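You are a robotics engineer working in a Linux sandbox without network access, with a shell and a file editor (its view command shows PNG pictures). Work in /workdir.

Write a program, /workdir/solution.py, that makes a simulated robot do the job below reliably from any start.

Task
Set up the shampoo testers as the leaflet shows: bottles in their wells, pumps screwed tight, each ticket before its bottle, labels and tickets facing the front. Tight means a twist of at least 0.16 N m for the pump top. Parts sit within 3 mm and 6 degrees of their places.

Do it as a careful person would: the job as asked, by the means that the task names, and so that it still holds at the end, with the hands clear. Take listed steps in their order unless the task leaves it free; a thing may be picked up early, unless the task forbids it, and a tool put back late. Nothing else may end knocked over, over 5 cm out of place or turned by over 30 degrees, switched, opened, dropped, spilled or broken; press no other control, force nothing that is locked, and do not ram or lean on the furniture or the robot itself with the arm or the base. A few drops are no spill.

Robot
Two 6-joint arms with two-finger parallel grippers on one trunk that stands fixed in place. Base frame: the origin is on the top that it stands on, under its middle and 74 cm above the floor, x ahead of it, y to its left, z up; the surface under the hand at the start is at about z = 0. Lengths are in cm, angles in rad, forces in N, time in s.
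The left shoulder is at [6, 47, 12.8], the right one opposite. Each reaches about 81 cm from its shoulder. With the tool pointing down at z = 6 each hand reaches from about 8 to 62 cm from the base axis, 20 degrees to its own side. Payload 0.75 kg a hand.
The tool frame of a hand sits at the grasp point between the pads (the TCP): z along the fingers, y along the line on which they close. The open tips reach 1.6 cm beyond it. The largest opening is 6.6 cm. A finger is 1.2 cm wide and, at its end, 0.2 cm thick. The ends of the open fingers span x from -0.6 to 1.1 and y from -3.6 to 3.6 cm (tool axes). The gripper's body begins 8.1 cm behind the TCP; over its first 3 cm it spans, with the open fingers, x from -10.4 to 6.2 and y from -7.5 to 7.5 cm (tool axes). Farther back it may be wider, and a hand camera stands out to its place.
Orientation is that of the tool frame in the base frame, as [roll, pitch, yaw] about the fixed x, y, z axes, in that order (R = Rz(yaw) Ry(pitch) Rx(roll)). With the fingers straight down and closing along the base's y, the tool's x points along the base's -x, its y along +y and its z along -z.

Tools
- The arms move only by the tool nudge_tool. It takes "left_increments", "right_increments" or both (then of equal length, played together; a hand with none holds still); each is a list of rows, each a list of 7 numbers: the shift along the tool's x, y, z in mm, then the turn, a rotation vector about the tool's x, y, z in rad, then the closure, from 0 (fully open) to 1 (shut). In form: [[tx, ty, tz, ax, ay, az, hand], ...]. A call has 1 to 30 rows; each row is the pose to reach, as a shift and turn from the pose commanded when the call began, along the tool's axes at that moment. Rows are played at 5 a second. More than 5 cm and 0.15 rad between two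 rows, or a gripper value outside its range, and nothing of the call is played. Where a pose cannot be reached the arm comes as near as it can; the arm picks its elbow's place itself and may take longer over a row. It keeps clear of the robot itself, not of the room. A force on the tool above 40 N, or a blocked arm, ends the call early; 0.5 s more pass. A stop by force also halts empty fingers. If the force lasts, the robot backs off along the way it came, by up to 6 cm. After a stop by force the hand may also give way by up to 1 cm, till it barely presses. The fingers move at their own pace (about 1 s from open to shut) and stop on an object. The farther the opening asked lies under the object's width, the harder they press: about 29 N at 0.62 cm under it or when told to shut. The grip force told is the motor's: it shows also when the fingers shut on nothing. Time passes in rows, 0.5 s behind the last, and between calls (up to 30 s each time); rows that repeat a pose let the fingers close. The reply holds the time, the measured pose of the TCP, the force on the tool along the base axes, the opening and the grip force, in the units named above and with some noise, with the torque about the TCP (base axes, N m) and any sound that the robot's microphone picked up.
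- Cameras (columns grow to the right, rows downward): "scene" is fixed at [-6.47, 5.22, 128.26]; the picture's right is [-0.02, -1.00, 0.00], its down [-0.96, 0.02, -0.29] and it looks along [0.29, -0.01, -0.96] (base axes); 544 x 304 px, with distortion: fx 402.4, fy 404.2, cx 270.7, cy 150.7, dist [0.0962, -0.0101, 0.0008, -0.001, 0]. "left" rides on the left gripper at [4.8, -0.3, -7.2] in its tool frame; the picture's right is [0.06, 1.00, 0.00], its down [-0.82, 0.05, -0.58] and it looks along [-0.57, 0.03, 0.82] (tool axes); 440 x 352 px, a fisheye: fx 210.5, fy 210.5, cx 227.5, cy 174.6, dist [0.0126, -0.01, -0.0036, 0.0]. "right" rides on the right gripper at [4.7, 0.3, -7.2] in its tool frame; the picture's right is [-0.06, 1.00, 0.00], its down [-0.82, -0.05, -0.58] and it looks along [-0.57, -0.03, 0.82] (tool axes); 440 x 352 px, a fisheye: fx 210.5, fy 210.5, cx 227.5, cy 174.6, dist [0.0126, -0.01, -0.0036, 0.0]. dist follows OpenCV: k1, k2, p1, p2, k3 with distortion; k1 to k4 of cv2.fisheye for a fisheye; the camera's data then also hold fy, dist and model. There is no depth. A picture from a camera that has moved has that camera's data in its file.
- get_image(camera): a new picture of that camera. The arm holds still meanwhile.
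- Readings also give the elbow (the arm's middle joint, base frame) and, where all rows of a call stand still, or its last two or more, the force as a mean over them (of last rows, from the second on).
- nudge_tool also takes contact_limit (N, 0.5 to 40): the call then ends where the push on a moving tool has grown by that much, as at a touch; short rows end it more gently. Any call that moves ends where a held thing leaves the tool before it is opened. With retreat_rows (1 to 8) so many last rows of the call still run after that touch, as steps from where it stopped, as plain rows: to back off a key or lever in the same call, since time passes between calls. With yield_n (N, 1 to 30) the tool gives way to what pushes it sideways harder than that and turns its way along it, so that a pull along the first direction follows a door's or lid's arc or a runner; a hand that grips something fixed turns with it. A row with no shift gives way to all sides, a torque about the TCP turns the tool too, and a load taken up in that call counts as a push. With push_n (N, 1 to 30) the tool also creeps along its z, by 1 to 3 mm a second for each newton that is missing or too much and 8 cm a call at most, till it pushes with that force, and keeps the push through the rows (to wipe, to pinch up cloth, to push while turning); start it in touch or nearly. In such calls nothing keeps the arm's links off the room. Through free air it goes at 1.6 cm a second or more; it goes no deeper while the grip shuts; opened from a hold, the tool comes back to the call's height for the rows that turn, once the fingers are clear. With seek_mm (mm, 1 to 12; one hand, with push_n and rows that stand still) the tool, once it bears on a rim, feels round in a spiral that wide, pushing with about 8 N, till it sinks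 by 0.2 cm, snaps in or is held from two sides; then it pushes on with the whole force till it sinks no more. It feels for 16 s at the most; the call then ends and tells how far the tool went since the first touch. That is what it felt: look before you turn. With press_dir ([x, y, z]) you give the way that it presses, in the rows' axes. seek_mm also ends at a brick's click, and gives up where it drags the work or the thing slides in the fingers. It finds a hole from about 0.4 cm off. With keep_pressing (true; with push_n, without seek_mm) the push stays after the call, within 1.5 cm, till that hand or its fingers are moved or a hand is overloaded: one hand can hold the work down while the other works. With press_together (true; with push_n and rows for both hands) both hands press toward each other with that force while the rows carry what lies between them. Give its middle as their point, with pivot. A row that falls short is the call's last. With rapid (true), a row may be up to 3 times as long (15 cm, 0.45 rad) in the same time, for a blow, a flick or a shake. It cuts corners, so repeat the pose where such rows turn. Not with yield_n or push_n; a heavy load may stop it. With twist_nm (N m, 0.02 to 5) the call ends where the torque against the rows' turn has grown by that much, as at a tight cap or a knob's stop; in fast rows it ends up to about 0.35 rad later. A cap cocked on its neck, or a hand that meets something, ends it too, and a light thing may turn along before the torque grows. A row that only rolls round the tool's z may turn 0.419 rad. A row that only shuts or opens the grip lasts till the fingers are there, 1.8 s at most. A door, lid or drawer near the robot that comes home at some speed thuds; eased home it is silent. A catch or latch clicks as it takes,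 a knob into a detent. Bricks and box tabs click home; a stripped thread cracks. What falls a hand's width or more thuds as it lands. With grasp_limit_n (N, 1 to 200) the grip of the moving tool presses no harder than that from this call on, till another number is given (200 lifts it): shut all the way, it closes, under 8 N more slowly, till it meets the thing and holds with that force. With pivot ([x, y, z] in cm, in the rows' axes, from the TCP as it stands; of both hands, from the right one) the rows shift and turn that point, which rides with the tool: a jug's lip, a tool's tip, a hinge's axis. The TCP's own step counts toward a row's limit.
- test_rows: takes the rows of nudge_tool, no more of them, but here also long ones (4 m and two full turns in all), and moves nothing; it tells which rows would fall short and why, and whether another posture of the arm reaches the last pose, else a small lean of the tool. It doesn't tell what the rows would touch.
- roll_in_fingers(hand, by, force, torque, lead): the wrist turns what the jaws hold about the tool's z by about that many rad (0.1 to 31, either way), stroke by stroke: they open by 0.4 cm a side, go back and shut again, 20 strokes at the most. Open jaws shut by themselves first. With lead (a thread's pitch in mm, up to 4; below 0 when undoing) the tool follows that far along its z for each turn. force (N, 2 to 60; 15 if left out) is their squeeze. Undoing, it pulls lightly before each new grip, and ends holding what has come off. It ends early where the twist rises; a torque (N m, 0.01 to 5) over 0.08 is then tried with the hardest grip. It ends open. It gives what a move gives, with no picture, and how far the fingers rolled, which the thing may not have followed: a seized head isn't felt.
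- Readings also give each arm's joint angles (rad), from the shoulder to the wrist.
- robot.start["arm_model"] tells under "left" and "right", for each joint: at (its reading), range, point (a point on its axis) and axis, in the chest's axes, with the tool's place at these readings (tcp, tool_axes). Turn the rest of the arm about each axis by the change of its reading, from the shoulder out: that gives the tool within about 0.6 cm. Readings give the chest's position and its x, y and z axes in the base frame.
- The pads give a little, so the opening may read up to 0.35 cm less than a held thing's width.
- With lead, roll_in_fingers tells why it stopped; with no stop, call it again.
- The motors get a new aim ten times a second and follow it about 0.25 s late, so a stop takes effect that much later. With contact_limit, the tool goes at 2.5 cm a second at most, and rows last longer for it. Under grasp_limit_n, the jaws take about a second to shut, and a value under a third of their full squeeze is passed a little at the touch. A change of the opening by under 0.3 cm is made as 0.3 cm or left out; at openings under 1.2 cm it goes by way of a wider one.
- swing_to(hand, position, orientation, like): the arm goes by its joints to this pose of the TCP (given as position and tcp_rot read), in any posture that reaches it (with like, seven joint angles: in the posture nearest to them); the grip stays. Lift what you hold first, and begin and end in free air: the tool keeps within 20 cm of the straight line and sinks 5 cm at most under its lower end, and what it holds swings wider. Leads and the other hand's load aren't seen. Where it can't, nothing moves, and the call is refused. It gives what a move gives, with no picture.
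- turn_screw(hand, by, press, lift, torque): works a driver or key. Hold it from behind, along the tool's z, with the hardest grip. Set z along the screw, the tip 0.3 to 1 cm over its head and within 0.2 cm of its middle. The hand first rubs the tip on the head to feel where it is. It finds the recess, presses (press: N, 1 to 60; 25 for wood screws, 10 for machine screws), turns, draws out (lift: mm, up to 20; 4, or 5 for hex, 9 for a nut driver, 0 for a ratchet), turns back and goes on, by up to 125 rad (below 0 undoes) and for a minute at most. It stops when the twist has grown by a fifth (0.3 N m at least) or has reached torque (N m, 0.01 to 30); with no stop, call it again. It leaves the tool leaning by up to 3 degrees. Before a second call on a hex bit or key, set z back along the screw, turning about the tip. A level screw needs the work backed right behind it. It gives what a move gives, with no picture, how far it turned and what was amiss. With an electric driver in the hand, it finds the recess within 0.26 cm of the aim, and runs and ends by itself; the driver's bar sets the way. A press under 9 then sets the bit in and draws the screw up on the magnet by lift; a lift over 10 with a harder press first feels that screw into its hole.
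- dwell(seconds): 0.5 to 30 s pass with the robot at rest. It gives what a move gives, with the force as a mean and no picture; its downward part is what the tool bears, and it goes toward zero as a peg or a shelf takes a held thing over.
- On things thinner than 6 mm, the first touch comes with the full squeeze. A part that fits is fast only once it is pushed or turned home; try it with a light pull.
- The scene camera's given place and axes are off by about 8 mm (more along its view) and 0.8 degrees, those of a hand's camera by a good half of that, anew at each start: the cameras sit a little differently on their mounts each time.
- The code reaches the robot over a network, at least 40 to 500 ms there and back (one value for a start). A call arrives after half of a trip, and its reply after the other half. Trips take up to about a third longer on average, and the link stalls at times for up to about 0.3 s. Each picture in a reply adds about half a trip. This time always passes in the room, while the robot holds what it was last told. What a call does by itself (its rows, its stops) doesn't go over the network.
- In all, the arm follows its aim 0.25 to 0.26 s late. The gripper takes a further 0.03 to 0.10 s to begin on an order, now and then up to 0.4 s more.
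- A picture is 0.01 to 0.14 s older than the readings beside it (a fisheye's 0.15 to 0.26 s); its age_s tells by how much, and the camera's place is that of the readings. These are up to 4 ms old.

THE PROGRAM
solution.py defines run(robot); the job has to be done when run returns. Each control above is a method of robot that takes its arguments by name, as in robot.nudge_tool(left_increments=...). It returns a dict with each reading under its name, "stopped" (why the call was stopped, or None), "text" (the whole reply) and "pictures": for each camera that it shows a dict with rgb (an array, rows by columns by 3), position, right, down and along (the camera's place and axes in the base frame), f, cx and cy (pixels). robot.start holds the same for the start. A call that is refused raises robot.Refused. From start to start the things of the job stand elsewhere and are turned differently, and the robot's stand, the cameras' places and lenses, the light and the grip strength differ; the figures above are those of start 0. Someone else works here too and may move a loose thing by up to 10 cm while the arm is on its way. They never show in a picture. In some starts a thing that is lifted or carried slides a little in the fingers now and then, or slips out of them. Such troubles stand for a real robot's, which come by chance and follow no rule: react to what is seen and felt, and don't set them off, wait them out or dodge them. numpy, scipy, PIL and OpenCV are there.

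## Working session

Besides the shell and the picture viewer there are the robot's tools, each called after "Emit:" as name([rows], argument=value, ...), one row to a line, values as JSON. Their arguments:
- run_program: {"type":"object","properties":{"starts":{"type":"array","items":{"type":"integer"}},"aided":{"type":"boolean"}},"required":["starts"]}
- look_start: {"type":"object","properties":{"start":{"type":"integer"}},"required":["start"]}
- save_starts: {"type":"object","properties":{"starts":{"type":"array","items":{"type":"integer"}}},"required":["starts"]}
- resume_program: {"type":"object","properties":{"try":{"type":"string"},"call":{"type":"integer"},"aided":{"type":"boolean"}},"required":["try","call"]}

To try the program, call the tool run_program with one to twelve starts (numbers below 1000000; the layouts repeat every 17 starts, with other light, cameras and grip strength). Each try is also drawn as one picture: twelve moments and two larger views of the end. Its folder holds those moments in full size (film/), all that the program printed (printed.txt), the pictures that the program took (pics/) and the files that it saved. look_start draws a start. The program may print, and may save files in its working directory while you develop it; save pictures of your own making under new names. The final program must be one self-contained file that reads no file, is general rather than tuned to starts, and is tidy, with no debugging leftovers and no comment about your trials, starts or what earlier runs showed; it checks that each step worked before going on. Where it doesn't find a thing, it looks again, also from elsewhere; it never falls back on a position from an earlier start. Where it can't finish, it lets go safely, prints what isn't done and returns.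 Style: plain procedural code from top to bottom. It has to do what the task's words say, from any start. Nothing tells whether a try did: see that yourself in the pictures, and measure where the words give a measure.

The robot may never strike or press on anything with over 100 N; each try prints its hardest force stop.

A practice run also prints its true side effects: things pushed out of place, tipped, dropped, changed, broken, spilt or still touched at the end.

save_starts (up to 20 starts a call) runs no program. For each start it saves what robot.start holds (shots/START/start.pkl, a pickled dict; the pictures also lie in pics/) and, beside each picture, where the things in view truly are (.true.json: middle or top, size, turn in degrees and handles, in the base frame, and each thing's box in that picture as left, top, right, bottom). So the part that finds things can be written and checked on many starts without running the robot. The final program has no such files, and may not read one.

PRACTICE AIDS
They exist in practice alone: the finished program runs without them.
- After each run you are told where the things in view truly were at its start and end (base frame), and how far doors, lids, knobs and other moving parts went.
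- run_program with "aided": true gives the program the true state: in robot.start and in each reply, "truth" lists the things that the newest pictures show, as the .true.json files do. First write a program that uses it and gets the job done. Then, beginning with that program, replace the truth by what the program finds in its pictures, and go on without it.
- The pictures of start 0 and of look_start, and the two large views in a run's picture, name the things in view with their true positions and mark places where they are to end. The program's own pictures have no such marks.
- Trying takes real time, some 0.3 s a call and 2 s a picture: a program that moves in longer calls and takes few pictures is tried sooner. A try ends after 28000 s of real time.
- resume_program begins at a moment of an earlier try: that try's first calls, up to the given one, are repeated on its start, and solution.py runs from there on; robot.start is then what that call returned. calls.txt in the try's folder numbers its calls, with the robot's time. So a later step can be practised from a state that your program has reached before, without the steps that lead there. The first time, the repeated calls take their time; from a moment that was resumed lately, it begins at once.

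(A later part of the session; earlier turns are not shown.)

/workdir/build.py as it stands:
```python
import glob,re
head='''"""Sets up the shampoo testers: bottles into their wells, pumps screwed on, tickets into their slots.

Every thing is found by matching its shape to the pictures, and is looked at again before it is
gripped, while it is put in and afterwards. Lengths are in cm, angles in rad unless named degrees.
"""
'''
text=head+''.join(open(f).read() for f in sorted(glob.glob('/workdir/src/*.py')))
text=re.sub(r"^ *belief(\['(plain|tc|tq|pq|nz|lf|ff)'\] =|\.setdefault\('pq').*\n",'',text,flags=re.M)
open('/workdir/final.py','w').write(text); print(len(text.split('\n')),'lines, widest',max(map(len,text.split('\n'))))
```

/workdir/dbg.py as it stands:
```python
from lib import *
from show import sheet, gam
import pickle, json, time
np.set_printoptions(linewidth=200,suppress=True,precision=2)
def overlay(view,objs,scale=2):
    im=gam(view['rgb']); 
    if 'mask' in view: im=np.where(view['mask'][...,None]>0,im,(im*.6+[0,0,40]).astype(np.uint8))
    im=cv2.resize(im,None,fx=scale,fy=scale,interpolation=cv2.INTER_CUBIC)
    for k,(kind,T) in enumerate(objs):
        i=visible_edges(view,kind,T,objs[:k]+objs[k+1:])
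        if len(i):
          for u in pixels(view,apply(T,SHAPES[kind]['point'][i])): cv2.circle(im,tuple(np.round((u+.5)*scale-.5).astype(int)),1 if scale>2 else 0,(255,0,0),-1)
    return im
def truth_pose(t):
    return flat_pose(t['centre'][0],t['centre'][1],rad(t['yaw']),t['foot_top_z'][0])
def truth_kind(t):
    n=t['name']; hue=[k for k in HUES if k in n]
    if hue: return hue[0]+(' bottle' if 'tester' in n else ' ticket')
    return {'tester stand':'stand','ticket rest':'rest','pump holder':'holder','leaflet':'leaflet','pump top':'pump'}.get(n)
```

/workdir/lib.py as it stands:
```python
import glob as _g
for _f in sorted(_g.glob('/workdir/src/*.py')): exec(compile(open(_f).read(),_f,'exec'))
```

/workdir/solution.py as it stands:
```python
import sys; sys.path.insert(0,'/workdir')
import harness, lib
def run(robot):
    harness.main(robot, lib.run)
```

```bash
cd /workdir && tail -20 /tmp/bash_jobs.1000/0798a0ab3f08/stdout | grep -v '^ ' ; tail -5 /tmp/bash_jobs.1000/0798a0ab3f08/stderr
```

```text
0 - r84w0.9c2.3> - B l0w4.3c0.0 l15w4.3c0.1 l0w4.3c1.6>r45w4.3c0.6 P r80w3.1c1.7 r80w3.1c1.5 r80w3.1c1.6 T l25w0.3c0.7 r12w0.3c0.5 r25w0.3c0.3 42
1 r100w3.1c1.3> - - B l15w4.3c0.1 l0w4.3c0.0 l0w4.3c0.0 P r80w3.1c1.5 r80w3.1c1.9 l70w3.1c1.9 T l12w0.3c1.6 l0w0.3c1.3 l25w0.3c0.3 35
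2 - - r112w0.4c3.0> B l0w4.3c0.0 l0w4.3c0.0 l15w4.3c0.1 P l80w3.1c1.5 r80w3.1c1.5 r80w3.1c1.5 T l12w0.3c0.5 l12w0.3c0.5 l0w0.3c1.3 30
3 - - - B l0w4.3c0.0 l0w4.3c0.0 l15w4.3c0.1 P r70w3.1c2.3 l80w3.1c3.7>l80w3.1c2.4 r70w3.1c2.7 T l25w0.3c0.3 r12w0.3c0.6 l25w0.3c0.3 33
4 - - r109w0.9c2.4> B l0w4.3c0.0 l0w4.3c0.0 l15w4.3c0.1 P r70w3.1c2.3 l80w3.1c1.8 r70w3.1c1.8 T l25w0.3c0.7 l12w0.3c0.8 r25w0.3c0.3 31
5 - - - B l0w4.3c0.0 l0w4.3c0.0 l15w4.3c0.1 P r90w3.1c3.4>r80w3.1c1.8 r80w3.1c1.6 r70w3.1c2.3 T r25w0.3c0.4 l25w0.3c0.3 r25w0.3c0.3 26
6 r110w3.1c1.7> - - B l0w4.3c0.0 l0w4.3c0.0 l0w4.3c0.0 P r70w3.1c2.1 r70w3.1c3.1 r80w3.1c2.6 T l25w0.3c0.3 l25w0.3c0.3 r25w0.3c0.3 30
7 - r100w3.1c1.8> - B l0w4.3c0.0 l0w4.3c0.0 l0w4.3c0.0 P l80w3.1c1.9 r70w3.1c2.1 r70w3.1c2.1 T l12w0.3c0.5 l12w0.3c0.6 l25w0.3c0.4 30
8 r111w0.9c2.7> - r89w0.4c3.2> B l0w4.3c0.0 l0w4.3c0.0 l15w4.3c0.1 P r70w3.1c2.1 r80w3.1c1.5 r80w3.1c1.5 T l12w0.3c0.5 r12w0.3c0.6 r25w0.3c0.3 65
9 r101w0.4c4.6> - - B l0w4.3c0.0 l0w4.3c0.0 l0w4.3c0.4 P r80w3.1c2.8>l80w3.1c1.7 r70w3.1c2.3 l90w3.1c2.2 T l25w0.3c0.3 l12w0.3c0.5 l12w0.3c0.5 52
10 r90w3.1c1.4> - - B l0w4.3c0.0 l0w4.3c0.0 l0w4.3c0.0 P l80w3.1c1.5 r70w3.1c2.1 l70w3.1c2.3 T l12w0.3c0.5 l12w0.3c0.6 l0w0.3c1.3 33
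11 - - - B l0w4.3c0.0 l0w4.3c0.0 l15w4.3c0.2 P r120w3.1c4.0>r70w3.1c2.1 r91w0.4c5.0>r80w3.1c1.8 r80w3.1c2.1 T l12w0.3c0.6 l12w0.3c0.5 l0w0.3c1.3 40
12 l120w3.1c2.0> - r87w0.9c2.6> B l0w4.3c0.0 l15w4.3c0.1 r45w4.3c0.6 P r70w3.1c2.1 r70w3.1c1.7 r80w3.1c1.4 T r12w0.3c0.5 r12w0.3c0.6 r25w0.3c0.3 36
13 r114w0.4c2.9> r115w0.9c2.4> r90w3.1c2.9> B l0w4.3c0.0 l0w4.3c0.0 l15w4.3c0.1 P r70w3.1c2.1 r80w3.1c1.5 r70w3.1c1.8 T l12w0.3c0.5 r12w0.3c0.5 r25w0.3c0.4 41
14 r90w0.9c2.6> r95w0.4c2.6> - B l0w4.3c0.0 l15w4.3c0.1 r45w4.3c0.6 P r80w3.1c1.5 r80w3.1c1.5 r80w3.1c1.5 T r12w0.3c0.5 r12w0.3c0.5 r25w0.3c0.3 35
15 - - - B l0w4.3c0.0 l0w4.3c0.0 r45w4.3c1.5 P r70w3.1c2.3 l100w3.1c4.0>l70w3.1c2.1 r70w3.1c2.1 T l25w0.3c0.7 r12w0.3c0.5 r25w0.3c0.3 29

real	9m52.127s
user	9m44.375s
sys	0m2.319s
```

```bash
cd /workdir && python build.py && cp final.py solution.py && cp final.py tmp/final_v1.py && python -c "import solution"
```

```text
2364 lines, widest 112
```

Emit:
run_program(starts=[102,103,104,105,106,107,108,109])

```text
start 102: the program ran to its end; ended at 2005 s after 878 calls; force stops 0; side effects: none; picture: runs/049_start102/film.png
truly, at the start (base frame, cm): tester stand middle [40.1, -0.7, 1.7], turned -93.0 degrees; wild fig tester middle [33.3, 19.0, 5.3], turned -68.0 degrees; wild fig ticket middle [28.6, 0.0, 3.1], turned -93.0 degrees; olive leaf tester middle [46.2, 30.6, 5.3], turned -146.0 degrees; olive leaf ticket middle [28.2, -7.5, 3.1], turned -93.0 degrees; almond tester middle [23.0, 23.1, 5.3], turned 61.0 degrees; almond ticket middle [29.1, 7.4, 3.1], turned -93.0 degrees; pump top middle [23.0, 3.6, 1.3], turned -50.0 degrees; pump top middle [22.6, -19.7, 1.3], turned -175.0 degrees; pump top middle [29.2, -15.6, 0.8],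 turned 51.0 degrees; pump holder middle [39.7, -24.2, 4.9], turned -93.0 degrees; ticket rest middle [28.6, 0.0, 1.1], turned -93.0 degrees; leaflet middle [61.2, 10.6, 13.3], turned -92.0 degrees; lane divider middle [36.5, 42.0, 5.9], turned 0.0 degrees; divider rest middle [36.5, 42.0, 1.5], turned 0.0 degrees
truly, at the end (base frame, cm): tester stand middle [40.1, -0.7, 1.7], turned -93.0 degrees; wild fig tester middle [42.5, 8.7, 6.1], turned -93.0 degrees; wild fig ticket middle [36.1, 9.0, 4.2], turned -93.0 degrees; olive leaf tester middle [42.0, -0.9, 6.1], turned -95.0 degrees; olive leaf ticket middle [35.5, -0.5, 4.2], turned -93.0 degrees; almond tester middle [41.3, -10.2, 6.1], turned -94.0 degrees; almond ticket middle [34.9, -9.8, 4.2], turned -93.0 degrees; pump top middle [41.5, -9.5, 7.6], turned 165.0 degrees; pump top middle [42.2, -0.2, 7.6], turned 163.0 degrees; pump top middle [42.6, 9.4, 7.6], turned 171.0 degrees; new bud box middle [28.0, 53.2, 3.8], turned 86.0 degrees; lane divider middle [36.5, 42.0, 5.9], turned 0.0 degrees; new bud box middle [36.8, 53.2, 3.8], turned -93.0 degrees; divider rest middle [36.5, 42.0, 1.5], turned 0.0 degrees; new bud box middle [45.6, 53.2, 3.8], turned -82.0 degrees; pump holder middle [39.7, -24.3, 4.9], turned -93.0 degrees
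The testers are set up.

start 103: the program ran to its end; ended at 1932 s after 797 calls; force stops 0; side effects: none; picture: runs/049_start103/film.png
truly, at the start (base frame, cm): tester stand middle [40.1, 8.1, 1.7], turned 77.0 degrees; wild fig tester middle [34.6, 30.3, 5.3], turned 113.0 degrees; wild fig ticket middle [20.1, 13.1, 3.1], turned -63.0 degrees; olive leaf tester middle [44.0, 33.2, 5.3], turned -127.0 degrees; olive leaf ticket middle [23.5, 6.4, 3.1], turned -63.0 degrees; almond tester middle [17.8, 30.8, 5.3], turned 14.0 degrees; almond ticket middle [16.7, 19.8, 3.1], turned -63.0 degrees; pump top middle [13.1, -19.8, 1.3], turned -58.0 degrees; pump top middle [47.3, -19.5, 1.3], turned -93.0 degrees; pump top middle [17.8, -16.6, 1.3], turned -179.0 degrees; pump holder middle [27.8, -18.7, 4.9], turned -85.0 degrees; ticket rest middle [20.1, 13.1, 1.1], turned -63.0 degrees; lane divider middle [36.5, 47.0, 5.9], turned 0.0 degrees; leaflet middle [64.7, 12.4, 13.3], turned -93.0 degrees; divider rest middle [36.5, 47.0, 1.5], turned 0.0 degrees
truly, at the end (base frame, cm): tester stand middle [40.1, 8.1, 1.7], turned 77.0 degrees; wild fig tester middle [36.1, -0.7, 6.1], turned 76.0 degrees; wild fig ticket middle [42.4, -2.3, 4.2], turned 77.0 degrees; olive leaf tester middle [38.4, 8.6, 6.1], turned 77.0 degrees; olive leaf ticket middle [44.6, 7.0, 4.2], turned 77.0 degrees; almond tester middle [40.6, 17.7, 6.1], turned 76.0 degrees; almond ticket middle [46.7, 16.2, 4.2], turned 77.0 degrees; pump top middle [36.4, 0.0, 7.6], turned 159.0 degrees; pump top middle [39.0, 9.0, 7.6], turned 117.0 degrees; pump top middle [40.8, 18.4, 7.6], turned 163.0 degrees; lane divider middle [36.5, 47.0, 5.9], turned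 0.0 degrees; new bud box middle [28.0, 58.2, 3.8], turned 86.0 degrees; divider rest middle [36.5, 47.0, 1.5], turned 0.0 degrees; new bud box middle [36.8, 58.2, 3.8], turned -93.0 degrees; pump holder middle [27.8, -18.7, 4.9], turned -85.0 degrees; new bud box middle [45.6, 58.2, 3.8], turned -82.0 degrees
The testers are set up.

start 104: the program ran to its end; ended at 3437 s after 1288 calls; force stops 0; side effects: none; picture: runs/049_start104/film.png
truly, at the start (base frame, cm): tester stand middle [37.8, 9.2, 1.7], turned -88.0 degrees; wild fig tester middle [37.7, 35.6, 5.3], turned -89.0 degrees; wild fig ticket middle [18.3, 15.7, 3.1], turned -64.0 degrees; olive leaf tester middle [45.0, 34.4, 5.3], turned -54.0 degrees; olive leaf ticket middle [21.6, 8.9, 3.1], turned -64.0 degrees; almond tester middle [28.5, 33.4, 5.3], turned 23.0 degrees; almond ticket middle [15.1, 22.4, 3.1], turned -64.0 degrees; pump top middle [6.2, -15.9, 1.3], turned 20.0 degrees; pump top middle [15.0, 8.0, 1.3], turned -127.0 degrees; pump top middle [35.6, -15.4, 1.7], turned -97.0 degrees; lane divider middle [36.5, 47.0, 5.9], turned 0.0 degrees; divider rest middle [36.5, 47.0, 1.5], turned 0.0 degrees; new bud box middle [28.0, 58.2, 3.8], turned 86.0 degrees; new bud box middle [36.8, 58.2, 3.8], turned -93.0 degrees; new bud box middle [45.6, 58.2, 3.8], turned -82.0 degrees; pump holder middle [26.3, -15.9, 4.9], turned -104.0 degrees
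truly, at the end (base frame, cm): tester stand middle [37.8, 9.2, 1.7], turned -88.0 degrees; wild fig tester middle [39.2, 18.9, 6.1], turned -88.0 degrees; wild fig ticket middle [18.3, 15.7, 3.1], turned -64.0 degrees; olive leaf tester middle [39.6, 9.3, 6.1], turned -88.0 degrees; olive leaf ticket middle [21.6, 8.9, 3.1], turned -64.0 degrees; almond tester middle [39.8, -0.1, 6.1], turned -88.0 degrees; almond ticket middle [15.1, 22.4, 3.1], turned -64.0 degrees; pump top middle [39.9, 18.8, 7.6], turned 84.0 degrees; pump top middle [39.9, 10.0, 7.6], turned 156.0 degrees; pump top middle [39.6, 0.6, 7.9], turned -164.0 degrees; new bud box middle [28.0, 58.2, 3.8], turned 86.0 degrees; lane divider middle [36.5, 47.0, 5.9], turned 0.0 degrees; divider rest middle [36.5, 47.0, 1.5], turned 0.0 degrees; new bud box middle [36.8, 58.2, 3.8], turned -93.0 degrees; new bud box middle [45.6, 58.2, 3.8], turned -82.0 degrees; pump holder middle [26.3, -15.9, 4.9], turned -104.0 degrees
Not done: putting a pump on the almond bottle, and all later steps.

start 105: the program ran to its end; ended at 1674 s after 850 calls; force stops 0; side effects: none; picture: runs/049_start105/film.png
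truly, at the start (base frame, cm): tester stand middle [28.2, 2.8, 1.7], turned -92.0 degrees; wild fig tester middle [42.9, 15.8, 5.3], turned -74.0 degrees; wild fig ticket middle [15.3, -0.9, 3.1], turned -89.0 degrees; olive leaf tester middle [41.7, 28.6, 5.3], turned -145.0 degrees; olive leaf ticket middle [15.4, -8.4, 3.1], turned -89.0 degrees; almond tester middle [31.2, 24.1, 5.3], turned -12.0 degrees; almond ticket middle [15.2, 6.6, 3.1], turned -89.0 degrees; pump top middle [43.1, -7.9, 1.3], turned -36.0 degrees; pump top middle [44.5, 3.5, 2.3], turned 72.0 degrees; pump top middle [17.5, -25.1, 1.3], turned -68.0 degrees; pump holder middle [24.9, -22.7, 4.9], turned -106.0 degrees; leaflet middle [58.4, 5.7, 13.3], turned -91.0 degrees; ticket rest middle [15.3, -0.9, 1.1], turned -89.0 degrees; lane divider middle [31.5, 42.0, 5.9], turned 0.0 degrees; divider rest middle [31.5, 42.0, 1.5], turned 0.0 degrees; new bud box middle [31.8, 53.2, 3.8], turned -93.0 degrees
truly, at the end (base frame, cm): tester stand middle [28.2, 2.8, 1.7], turned -92.0 degrees; wild fig tester middle [30.2, 12.2, 6.1], turned -92.0 degrees; wild fig ticket middle [24.0, 12.4, 4.2], turned -92.0 degrees; olive leaf tester middle [30.1, 2.7, 6.1], turned -91.0 degrees; olive leaf ticket middle [23.7, 2.9, 4.2], turned -92.0 degrees; almond tester middle [29.8, -6.7, 6.1], turned -92.0 degrees; almond ticket middle [23.3, -6.5, 4.2], turned -92.0 degrees; pump top middle [29.5, 12.3, 7.6], turned -100.0 degrees; pump top middle [29.6, 2.2, 7.6], turned -48.0 degrees; pump top middle [29.3, -7.2, 7.6], turned -47.0 degrees; new bud box middle [23.0, 53.2, 3.8], turned 86.0 degrees; lane divider middle [31.5, 42.0, 5.9], turned 0.0 degrees; new bud box middle [31.8, 53.2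, 3.8], turned -93.0 degrees; divider rest middle [31.5, 42.0, 1.5], turned 0.0 degrees; new bud box middle [40.6, 53.2, 3.8], turned -82.0 degrees; pump holder middle [24.9, -22.7, 4.9], turned -106.0 degrees
The testers are set up.

start 106: the program ran to its end; ended at 1615 s after 744 calls; force stops 0; side effects: none; picture: runs/049_start106/film.png
truly, at the start (base frame, cm): tester stand middle [29.9, 6.3, 1.7], turned -87.0 degrees; wild fig tester middle [29.7, 26.6, 5.3], turned 33.0 degrees; wild fig ticket middle [13.5, 7.1, 3.1], turned -105.0 degrees; olive leaf tester middle [42.5, 27.2, 5.3], turned -84.0 degrees; olive leaf ticket middle [11.6, -0.1, 3.1], turned -105.0 degrees; almond tester middle [21.6, 28.9, 5.3], turned -31.0 degrees; almond ticket middle [15.3, 14.4, 3.1], turned -105.0 degrees; pump top middle [32.3, -31.1, 1.8], turned -175.0 degrees; pump top middle [42.3, -18.4, 1.3], turned -137.0 degrees; pump top middle [9.7, -13.2, 1.3], turned 159.0 degrees; pump holder middle [29.8, -26.6, 4.9], turned -85.0 degrees; lane divider middle [31.5, 42.0, 5.9], turned 0.0 degrees; ticket rest middle [13.5, 7.1, 1.1], turned -105.0 degrees; leaflet middle [54.4, -0.8, 13.3], turned -85.0 degrees; divider rest middle [31.5, 42.0, 1.5], turned 0.0 degrees; new bud box middle [31.8, 53.2, 3.8], turned -93.0 degrees
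truly, at the end (base frame, cm): tester stand middle [29.9, 6.3, 1.7], turned -87.0 degrees; wild fig tester middle [31.3, 15.8, 6.1], turned -87.0 degrees; wild fig ticket middle [24.9, 15.5, 4.2], turned -88.0 degrees; olive leaf tester middle [31.6, 6.3, 6.1], turned -88.0 degrees; olive leaf ticket middle [25.3, 6.0, 4.2], turned -88.0 degrees; almond tester middle [32.1, -3.2, 6.1], turned -88.0 degrees; almond ticket middle [25.7, -3.5, 4.2], turned -87.0 degrees; pump top middle [31.4, -3.1, 7.6], turned -100.0 degrees; pump top middle [31.5, 7.0, 7.6], turned -169.0 degrees; pump top middle [31.4, 16.5, 7.6], turned 171.0 degrees; new bud box middle [23.0, 53.2, 3.8], turned 86.0 degrees; lane divider middle [31.5, 42.0, 5.9], turned 0.0 degrees; new bud box middle [31.8, 53.2, 3.8], turned -93.0 degrees; divider rest middle [31.5, 42.0, 1.5], turned 0.0 degrees; pump holder middle [29.8, -26.6, 4.9], turned -85.0 degrees; new bud box middle [40.6, 53.2, 3.8], turned -82.0 degrees
The testers are set up.

start 107: the program ran to its end; ended at 1532 s after 804 calls; force stops 0; side effects: none; picture: runs/049_start107/film.png
truly, at the start (base frame, cm): tester stand middle [34.9, 4.4, 1.7], turned -82.0 degrees; wild fig tester middle [29.6, 24.5, 5.3], turned -84.0 degrees; wild fig ticket middle [18.2, 5.4, 3.1], turned -96.0 degrees; olive leaf tester middle [37.9, 28.1, 5.3], turned -122.0 degrees; olive leaf ticket middle [17.4, -2.0, 3.1], turned -96.0 degrees; almond tester middle [11.6, 26.1, 5.3], turned 26.0 degrees; almond ticket middle [19.0, 12.9, 3.1], turned -96.0 degrees; pump top middle [8.2, -21.2, 1.3], turned -36.0 degrees; pump top middle [27.7, -11.2, 1.3], turned -103.0 degrees; pump top middle [15.3, -30.0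, 1.3], turned -50.0 degrees; pump holder middle [20.7, -22.0, 4.9], turned -96.0 degrees; leaflet middle [56.1, 11.3, 13.3], turned -90.0 degrees; ticket rest middle [18.2, 5.4, 1.1], turned -96.0 degrees; lane divider middle [31.5, 42.0, 5.9], turned 0.0 degrees; divider rest middle [31.5, 42.0, 1.5], turned 0.0 degrees; new bud box middle [31.8, 53.2, 3.8], turned -93.0 degrees
truly, at the end (base frame, cm): tester stand middle [34.9, 4.4, 1.7], turned -82.0 degrees; wild fig tester middle [35.4, 14.0, 6.1], turned -81.0 degrees; wild fig ticket middle [29.0, 13.3, 4.2], turned -82.0 degrees; olive leaf tester middle [36.6, 4.7, 6.1], turned -82.0 degrees; olive leaf ticket middle [30.3, 3.8, 4.2], turned -82.0 degrees; almond tester middle [37.8, -4.8, 6.1], turned -82.0 degrees; almond ticket middle [31.7, -5.6, 4.2], turned -82.0 degrees; pump top middle [35.6, 14.7, 7.6], turned 164.0 degrees; pump top middle [38.2, -5.4, 7.6], turned 30.0 degrees; pump top middle [36.9, 4.1, 7.6], turned 28.0 degrees; new bud box middle [23.0, 53.2, 3.8], turned 86.0 degrees; lane divider middle [31.5, 42.0, 5.9], turned 0.0 degrees; new bud box middle [31.8, 53.2, 3.8], turned -93.0 degrees; divider rest middle [31.5, 42.0, 1.5], turned 0.0 degrees; new bud box middle [40.6, 53.2, 3.8], turned -82.0 degrees; pump holder middle [20.7, -22.0, 4.9], turned -96.0 degrees
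The testers are set up.

start 108: the program ran to its end; ended at 1789 s after 801 calls; force stops 0; side effects: none; picture: runs/049_start108/film.png
truly, at the start (base frame, cm): tester stand middle [35.8, 10.6, 1.7], turned -101.0 degrees; wild fig tester middle [34.3, 33.0, 5.3], turned -74.0 degrees; wild fig ticket middle [20.4, 9.0, 3.1], turned -95.0 degrees; olive leaf tester middle [47.2, 30.7, 5.3], turned -95.0 degrees; olive leaf ticket middle [19.9, 1.6, 3.1], turned -95.0 degrees; almond tester middle [17.5, 30.5, 5.3], turned -17.0 degrees; almond ticket middle [21.0, 16.5, 3.1], turned -95.0 degrees; pump top middle [13.4, -1.3, 1.3], turned -148.0 degrees; pump top middle [45.8, -24.9, 1.3], turned 156.0 degrees; pump top middle [59.3, -24.2, 1.3], turned -109.0 degrees; pump holder middle [44.2, -15.8, 4.9], turned -89.0 degrees; lane divider middle [36.5, 47.0, 5.9], turned 0.0 degrees; ticket rest middle [20.4, 9.0, 1.1], turned -95.0 degrees; divider rest middle [36.5, 47.0, 1.5], turned 0.0 degrees; leaflet middle [64.5, 11.6, 13.3], turned -87.0 degrees; new bud box middle [36.8, 58.2, 3.8], turned -93.0 degrees
truly, at the end (base frame, cm): tester stand middle [35.8, 10.6, 1.7], turned -101.0 degrees; wild fig tester middle [39.3, 19.6, 6.1], turned -101.0 degrees; wild fig ticket middle [33.0, 20.8, 4.2], turned -101.0 degrees; olive leaf tester middle [37.6, 10.3, 6.1], turned -100.0 degrees; olive leaf ticket middle [31.2, 11.3, 4.2], turned -101.0 degrees; almond tester middle [35.8, 0.8, 6.1], turned -100.0 degrees; almond ticket middle [29.5, 2.1, 4.2], turned -100.0 degrees; pump top middle [35.8, 1.6, 7.6], turned -179.0 degrees; pump top middle [38.8, 20.1, 7.6], turned -136.0 degrees; pump top middle [37.0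, 9.9, 7.6], turned -57.0 degrees; lane divider middle [36.5, 47.0, 5.9], turned 0.0 degrees; new bud box middle [28.0, 58.2, 3.8], turned 86.0 degrees; divider rest middle [36.5, 47.0, 1.5], turned 0.0 degrees; new bud box middle [36.8, 58.2, 3.8], turned -93.0 degrees; new bud box middle [45.6, 58.2, 3.8], turned -82.0 degrees; ticket rest middle [20.4, 9.1, 1.1], turned -95.0 degrees
The testers are set up.

start 109: the program ran to its end; ended at 1696 s after 775 calls; force stops 0; side effects: none; picture: runs/049_start109/film.png
truly, at the start (base frame, cm): tester stand middle [34.3, 19.7, 1.7], turned -93.0 degrees; wild fig tester middle [36.6, 46.1, 5.3], turned -89.0 degrees; wild fig ticket middle [18.6, 21.7, 3.1], turned -109.0 degrees; olive leaf tester middle [49.8, 43.4, 5.3], turned -86.0 degrees; olive leaf ticket middle [16.1, 14.6, 3.1], turned -109.0 degrees; almond tester middle [23.9, 40.5, 5.3], turned -12.0 degrees; almond ticket middle [21.0, 28.8, 3.1], turned -109.0 degrees; pump top middle [14.7, -4.1, 1.3], turned 7.0 degrees; pump top middle [28.4, -13.5, 1.3], turned -131.0 degrees; pump top middle [49.2, 21.3, 1.3], turned -18.0 degrees; lane divider middle [36.5, 57.0, 5.9], turned 0.0 degrees; divider rest middle [36.5, 57.0, 1.5], turned 0.0 degrees; new bud box middle [36.8, 68.2, 3.8], turned -93.0 degrees; new bud box middle [28.0, 68.2, 3.8], turned 86.0 degrees; new bud box middle [45.6, 68.2, 3.8], turned -82.0 degrees; ticket rest middle [18.6, 21.7, 1.1], turned -109.0 degrees
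truly, at the end (base frame, cm): tester stand middle [34.3, 19.7, 1.7], turned -93.0 degrees; wild fig tester middle [36.8, 29.1, 6.1], turned -94.0 degrees; wild fig ticket middle [30.3, 29.3, 4.2], turned -93.0 degrees; olive leaf tester middle [36.0, 19.6, 6.1], turned -94.0 degrees; olive leaf ticket middle [29.8, 20.0, 4.2], turned -93.0 degrees; almond tester middle [35.6, 10.1, 6.1], turned -94.0 degrees; almond ticket middle [29.2, 10.4, 4.2], turned -93.0 degrees; pump top middle [35.7, 10.8, 7.6], turned 170.0 degrees; pump top middle [35.5, 20.1, 7.6], turned -133.0 degrees; pump top middle [36.5, 28.4, 7.6], turned -22.0 degrees; lane divider middle [36.5, 57.0, 5.9], turned 0.0 degrees; divider rest middle [36.5, 57.0, 1.5], turned 0.0 degrees; new bud box middle [28.0, 68.2, 3.8], turned 86.0 degrees; ticket rest middle [18.7, 21.8, 1.1], turned -110.0 degrees; new bud box middle [36.8, 68.2, 3.8], turned -93.0 degrees; new bud box middle [45.6, 68.2, 3.8], turned -82.0 degrees
The testers are set up.
```

View /workdir/runs/049_start104/film.png

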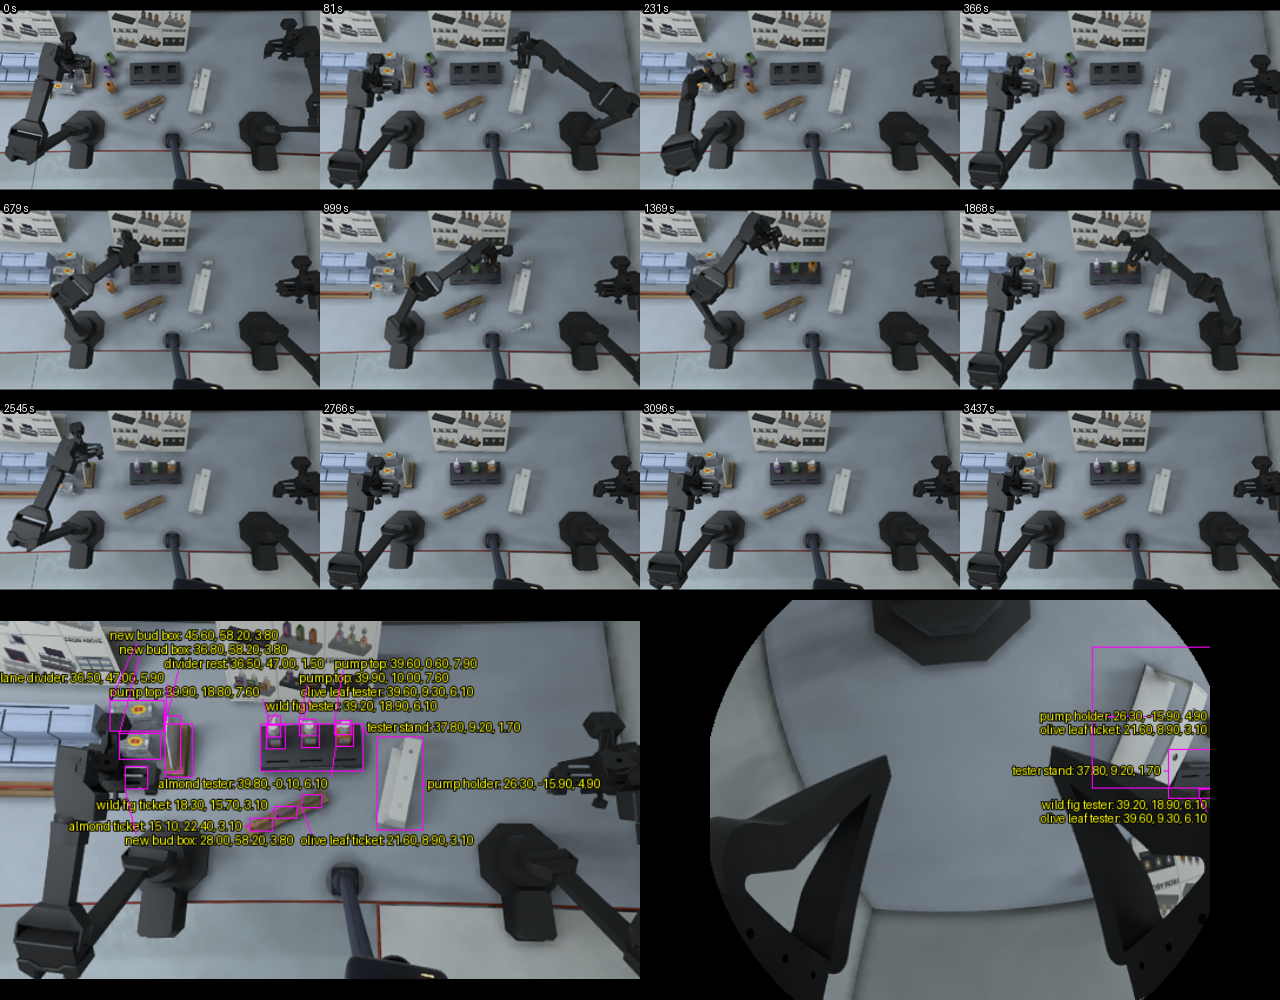

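```bash
cd /workdir; ls runs/049_start104; ls runs/049_start104/pics | wc -l; head -5 runs/049_start104/calls.txt; wc -l runs/049_start104/calls.txt; cat harness.py
```

```text
calls.txt
film
film.png
pics
printed.txt
solution.py
584
1 1.0 s swing_to
2 3.3 s nudge_tool
3 4.5 s swing_to
4 7.5 s nudge_tool
5 13.7 s nudge_tool
1288 runs/049_start104/calls.txt
"""dev only: tracing, view log, checkpoints round the clean sources"""
import lib, pickle, time, functools, traceback
from lib import *
from dbg import truth_kind
np.set_printoptions(linewidth=200,suppress=True,precision=2)
LOG=[]; SETTLES=[]; S=dict(depth=0,robot=None)
class Counter:
    def __init__(s,robot,n=0): s.r=robot; s.n=n; s.start=robot.start; s.Refused=robot.Refused; s.truth={}; S['robot']=s
    def __getattr__(s,k):
        f=getattr(s.r,k)
        def g(**kw):
            out=f(**kw); s.n+=1
            if out.get('truth'): s.truth=out['truth']
            if out.get('stopped') and 'torque grew' not in out['stopped']: say('STOP',k,out['stopped'])
            for l in out['text'].split('\n'):
                if 'sound' in l or 'heard' in l or 'seek' in l or 'felt' in l: say('TEXT',l)
            return out
        return g
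def say(*a): print(f"{S['robot'].n:4d} {belief.get('reply',{}).get('clock',0):5.0f} "+' '*S['depth'],*a,flush=True)
def brief(x):
    if isinstance(x,str): return x
    if isinstance(x,(bool,np.bool_)) or x is None: return str(x)
    if isinstance(x,(float,np.floating,int)): return f'{x:.2f}'
    if isinstance(x,tuple) and all(isinstance(y,str) for y in x): return str(x)
    if isinstance(x,dict) and 'grasp' in x:
        G=x['grasp']['T']; return f"<{x['side']} tilt{np.degrees(np.arccos(-G[2,2])):.0f} w{x['grasp']['width']:.1f} c{x['cost']:.1f} {'final' if x['final'] else x['to'][:2,3]}>"
    return ''
def trace(name,before=True,args=True):
    f=getattr(lib,name)
    @functools.wraps(f)
    def g(*a,**k):
        text=name+' '+' '.join(filter(None,map(brief,a if args else a[:2])))
        if before: say(text); S['depth']+=1
        t=time.process_time()
        try: r=f(*a,**k)
        finally:
            if before: S['depth']-=1
        t=time.process_time()-t
        if not before or r is False or r is None and name=='plan_move': say(text if not before else name,'->',brief(r),f'({t:.0f}s)' if t>3 and not before else '')
        return r
    setattr(lib,name,g)
def true_rel(name,to='stand'):
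    T={}
    for t in S['robot'].truth or []:
        k=truth_kind(t)
        if k and k!='pump': R=rz(rad(t['yaw'])); T[k]=(pose(R,t['centre']),t['tilt'],t['foot_top_z'])
    if name in T and to in T:
        X=inv(T[to][0])@T[name][0]; return f"true[{X[0,3]:.2f} {X[1,3]:.2f} foot{T[name][2][0]} yaw{np.degrees(yaw_of(X)):.0f} tilt{T[name][1]}]"
    return ''
_track=lib.track
def track_(view,name,*a,**k):
    before=relative(name,nodes[name]['parent']); fit=_track(view,name,*a,**k); d=pose_step(inv(before)@relative(name,nodes[name]['parent']))
    view.setdefault('log',[]).append(f"{name[:8]}:{fit['quality']*100:.0f}/{fit['amount']:.0f}"+('' if fit['good'] else '!')+(f"~{norm(d[:3]):.1f},{np.degrees(norm(d[3:])):.0f}" if norm(d[:3])>.15 or norm(d[3:])>.04 else ''))
    return fit
lib.track=track_
_look=lib.look
def look_(robot,side,names,*a,**k):
    v=_look(robot,side,names,*a,**k); LOG.append(dict(h=side,pic={k:v[k] for k in('rgb','f','fy','cx','cy','dist','model')},pose=v['pose'],tag=str(robot.n),objs=surroundings(),mask=v['mask']))
    n=names[0] if names else None; extra=''
    if n and is_known(n) and nodes[n]['parent'] not in (None,'rest'):
        to=nodes[n]['parent'] if 'pump' in n and 'bottle' in nodes[n]['parent'] else 'stand'; X=relative(n,to)
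        if norm(X[:2,3])<16: extra=f"est[{X[0,3]:.2f} {X[1,3]:.2f} {X[2,3]:.2f} yaw{np.degrees(yaw_of(X)):.0f} tilt{np.degrees(np.arccos(min(X[2,2],1))):.0f}] "+true_rel(n)
    say(f'look#{len(LOG)-1}',*v.get('log',[]),extra); return v
lib.look=look_
_settle=lib.settle
def settle_(robot,side,T,*a,**k):
    n=robot.n; e=_settle(robot,side,T,*a,**k); SETTLES.append((e,robot.n-n,true_joints(side)[2]))
    if e>.25: say(f'settle {e:.2f}',pose_step(inv(T)@place(side))[:3])
    return e
lib.settle=settle_
def st(side,tag=''):
    r=belief['reply']; say(tag,'p',place(side)[:3,3],'F',np.array(r[side+'_force']),'M',np.array(r[side+'_wrist_torque']),'open',r[side+'_opening'],'g',r[side+'_gripper_force'])
def checkpoint(tag,**extra):
    pickle.dump((S['robot'].n,nodes,belief,hands,extra),open(f'cp_{tag}.pkl','wb')); say('checkpoint',tag)
def restore(robot,path):
    n,a,b,c,extra=pickle.load(open(path,'rb')); nodes.clear(); nodes.update(a); belief.clear(); belief.update(b); hands.clear(); hands.update(c); [h.setdefault('emptied',False) for h in hands.values()]; [belief.setdefault(k,v) for k,v in dict(failed=[],screwed={},tight=set()).items()]; robot.n=n; return extra
MOVES=[]
_send=lib.send
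def send_(robot,side,commands,**o):
    import inspect as insp
    e=dict(n=robot.n,side=side,before=nodes[side+' arm']['read'].copy(),last=inverse(side,hands[side]['command']),cmd=[inverse(side,T) for T in commands],way=hands[side]['way'].copy(),bias=hands[side]['bias'].copy(),o=o,who=[f.function for f in insp.stack()[1:5]],load=load_of(side))
    r=_send(robot,side,commands,**o); e.update(after=inverse(side,reading(r,side)),stopped=r['stopped'],F=r[side+'_force'],sag=sag(side,true_joints(side))); MOVES.append(e); return r
lib.send=send_
def save(): A=np.array(SETTLES+[(0,0,0)]); print('settles',len(A),'err pct',np.percentile(A[:,0],[50,75,90,100]),'calls',A[:,1].mean().round(1),{s:(hands[s]['friction']*1000).round() for s in hands}); pickle.dump(LOG,open('log.pkl','wb')); pickle.dump(MOVES,open('moves.pkl','wb'))
for n in ('explore','pick_up','put_down','put_in_place','study','let_go','feel_in','tighten','put_aside','inspect','free_pumps'):
    if hasattr(lib,n): trace(n)
for n in ('plan_move','lose','find','read_leaflet','recheck_fixtures'): trace(n,False)
_ff=lib.find_fallen
def ff_(views,name,area):
    t=time.process_time(); _ff(views,name,area); say('find_fallen',name,is_known(name),f"{belief['ff']:.2f}",*([place(name)[:3,3],place(name)[:3,2]] if is_known(name) else []),f'({time.process_time()-t:.0f}s)')
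lib.find_fallen=ff_
for n in ('insert','locate'): pass
_lower=lib.lower
def lower_(robot,name,plan,h):
    r=_lower(robot,name,plan,h); say(f'lower {h} ->',r,f'{offset_of(name,plan)[2]:.2f}','Fz',belief['reply'][plan['side']+'_force'][2]); return r
lib.lower=lower_
_roll=lib.roll_hand
def roll_(robot,side,angle,speed,twist):
    q=roll_of(side); r=_roll(robot,side,angle,speed,twist); R=belief['reply']; say(f"roll {angle:.2f}@{twist:.2f} did {roll_of(side)-q:.2f} {r} z{place(side)[2,3]:.2f} Mz{R[side+'_wrist_torque'][2]} open{R[side+'_opening']} g{R[side+'_gripper_force']}"); return r
lib.roll_hand=roll_
_sn=lib.see_nozzle
def sn_(robot,side,pump):
    r=_sn(robot,side,pump); T=nodes[pump]['T']; say('see_nozzle',r,np.array(belief.get('nz')),T[:3,3],f'yaw{np.degrees(yaw_of(T)):.0f} sum{belief["screwed"].get(nodes[pump]["parent"],0):.1f}',true_pump(pump)); return r
lib.see_nozzle=sn_
def true_pump(name):
    p=place(name)[:3,3]; c=[t for t in S['robot'].truth or [] if truth_kind(t)=='pump' and norm(np.array(t['centre'][:2])-p[:2])<2.5]
    s=[t for t in S['robot'].truth or [] if truth_kind(t)=='stand']
    return f"true[yaw{(c[0]['yaw']-s[0]['yaw']+180)%360-180:.0f} top{c[0]['foot_top_z'][1]} tilt{c[0]['tilt']}]" if c and s else ''
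_go=lib.go_to
def go_(robot,side,T,**k):
    r=_go(robot,side,T,**k)
    e=apart(place(side),T)[0]
    if r and e>.6: say(f'go_to off {e:.2f}',pose_step(inv(T)@place(side))[:3])
    if not r: say('go_to failed',side,T[:3,3],'q',joints_for(side,T))
    return r
lib.go_to=go_

def verdict(robot):
    robot.get_image(camera='scene'); T={}; pumps=[]
    for t in robot.truth or []:
        k=truth_kind(t)
        if k=='pump': pumps.append(t)
        elif k: T[k]=t
    if 'stand' not in T: return
    B=inv(flat_pose(*T['stand']['centre'][:2],rad(T['stand']['yaw']))); ok=True; out=[]
    for k,h in enumerate(('fig','olive','almond')):
        for part,goal in ((' bottle',[(k-1)*9.5,1.75,6.1]),(' ticket',[(k-1)*9.5,-4.65,4.2])):
            t=T.get(h+part)
            if not t: ok=False; out.append(h+part+' unseen'); continue
            d=norm(apply(B,t['centre'])-goal); y=(t['yaw']-T['stand']['yaw']+180)%360-180
            good=d<.33 and abs(y)<5.5 and t['tilt']<5.5; ok&=good; out.append(f"{h[0]}{part[1]} {d:.1f}/{y:.0f}/{t['tilt']}"+'!'*(not good))
        top=[p['foot_top_z'][1] for p in pumps if norm(apply(B,p['centre'])[:2]-[(k-1)*9.5,1.75])<1.3]
        good=bool(top) and 13.2<top[0]<13.46; ok&=good; out.append(f"{h[0]}p {top[0] if top else None}"+'!'*(not good))
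    print('VERDICT','OK' if ok else 'FAIL',f"{belief['reply']['clock']:.0f}s {robot.n} calls",' '.join(out))
def main(robot,f,n=0):
    robot=Counter(robot,n)
    try: f(robot)
    except Exception: traceback.print_exc(file=__import__('sys').stdout)
    try: verdict(robot)
    finally: save(); print('\n'*1500)

def auto_checkpoint(name):
    f=getattr(lib,name)
    def g(robot,*a,**k):
        pickle.dump((robot.n,nodes,belief,hands,{}),open(f'cp_{robot.n}.pkl','wb')); return f(robot,*a,**k)
    setattr(lib,name,g)
for n in ('put_in_place','tighten','move'): auto_checkpoint(n)
def resume(path):
    def f(robot):
        restore(robot,path); say('resumed',lib.do_steps(robot,dict(fig=-9.5,olive=0,almond=9.5)))
        for side in MIRROR: park(robot,side)
    return f
def tickets_only(path):
    def f(robot):
        restore(robot,path)
        for rnd in range(2):
            for k,h in enumerate(HUES): say('->',lib.put_in_place(robot,h+' ticket','stand',[shift((k-1)*9.5,SLOT_Y,SLOT_FLOOR)]))
            if not rnd: lib.inspect(robot)
        for side in MIRROR: park(robot,side)
    return f
trace('watch_ticket',False)

_lal=lib.look_at_load; _snap=lib.snapshot
def snap_(robot,camera): S['view']=_snap(robot,camera); return S['view']
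lib.snapshot=snap_
def lal_(robot,name,plan):
    r=_lal(robot,name,plan)
    if plan['watched']:
        v=S['view']; LOG.append(dict(h=v['camera'],pic={k:v[k] for k in('rgb','f','fy','cx','cy','dist','model')},pose=v['pose'],tag=str(robot.n),objs=surroundings(),mask=v['mask'])); X=relative(name,'stand')
        say(f'look#{len(LOG)-1} W',*v.get('log',[]),f"est[{X[0,3]:.2f} {X[1,3]:.2f} {X[2,3]:.2f} yaw{np.degrees(yaw_of(X)):.0f} tilt{np.degrees(np.arccos(min(X[2,2],1))):.0f}] "+true_rel(name))
    return r
lib.look_at_load=lal_

_oo=lib.offset_of
def oo_(name,plan):
    import inspect as insp
    r=_oo(name,plan)
    if insp.stack()[1].function=='dip_in': say('dip',place(plan['support'])[:3,:3].T@r,'Fz',belief['reply'][plan['side']+'_force'][2])
    return r
lib.offset_of=oo_
```

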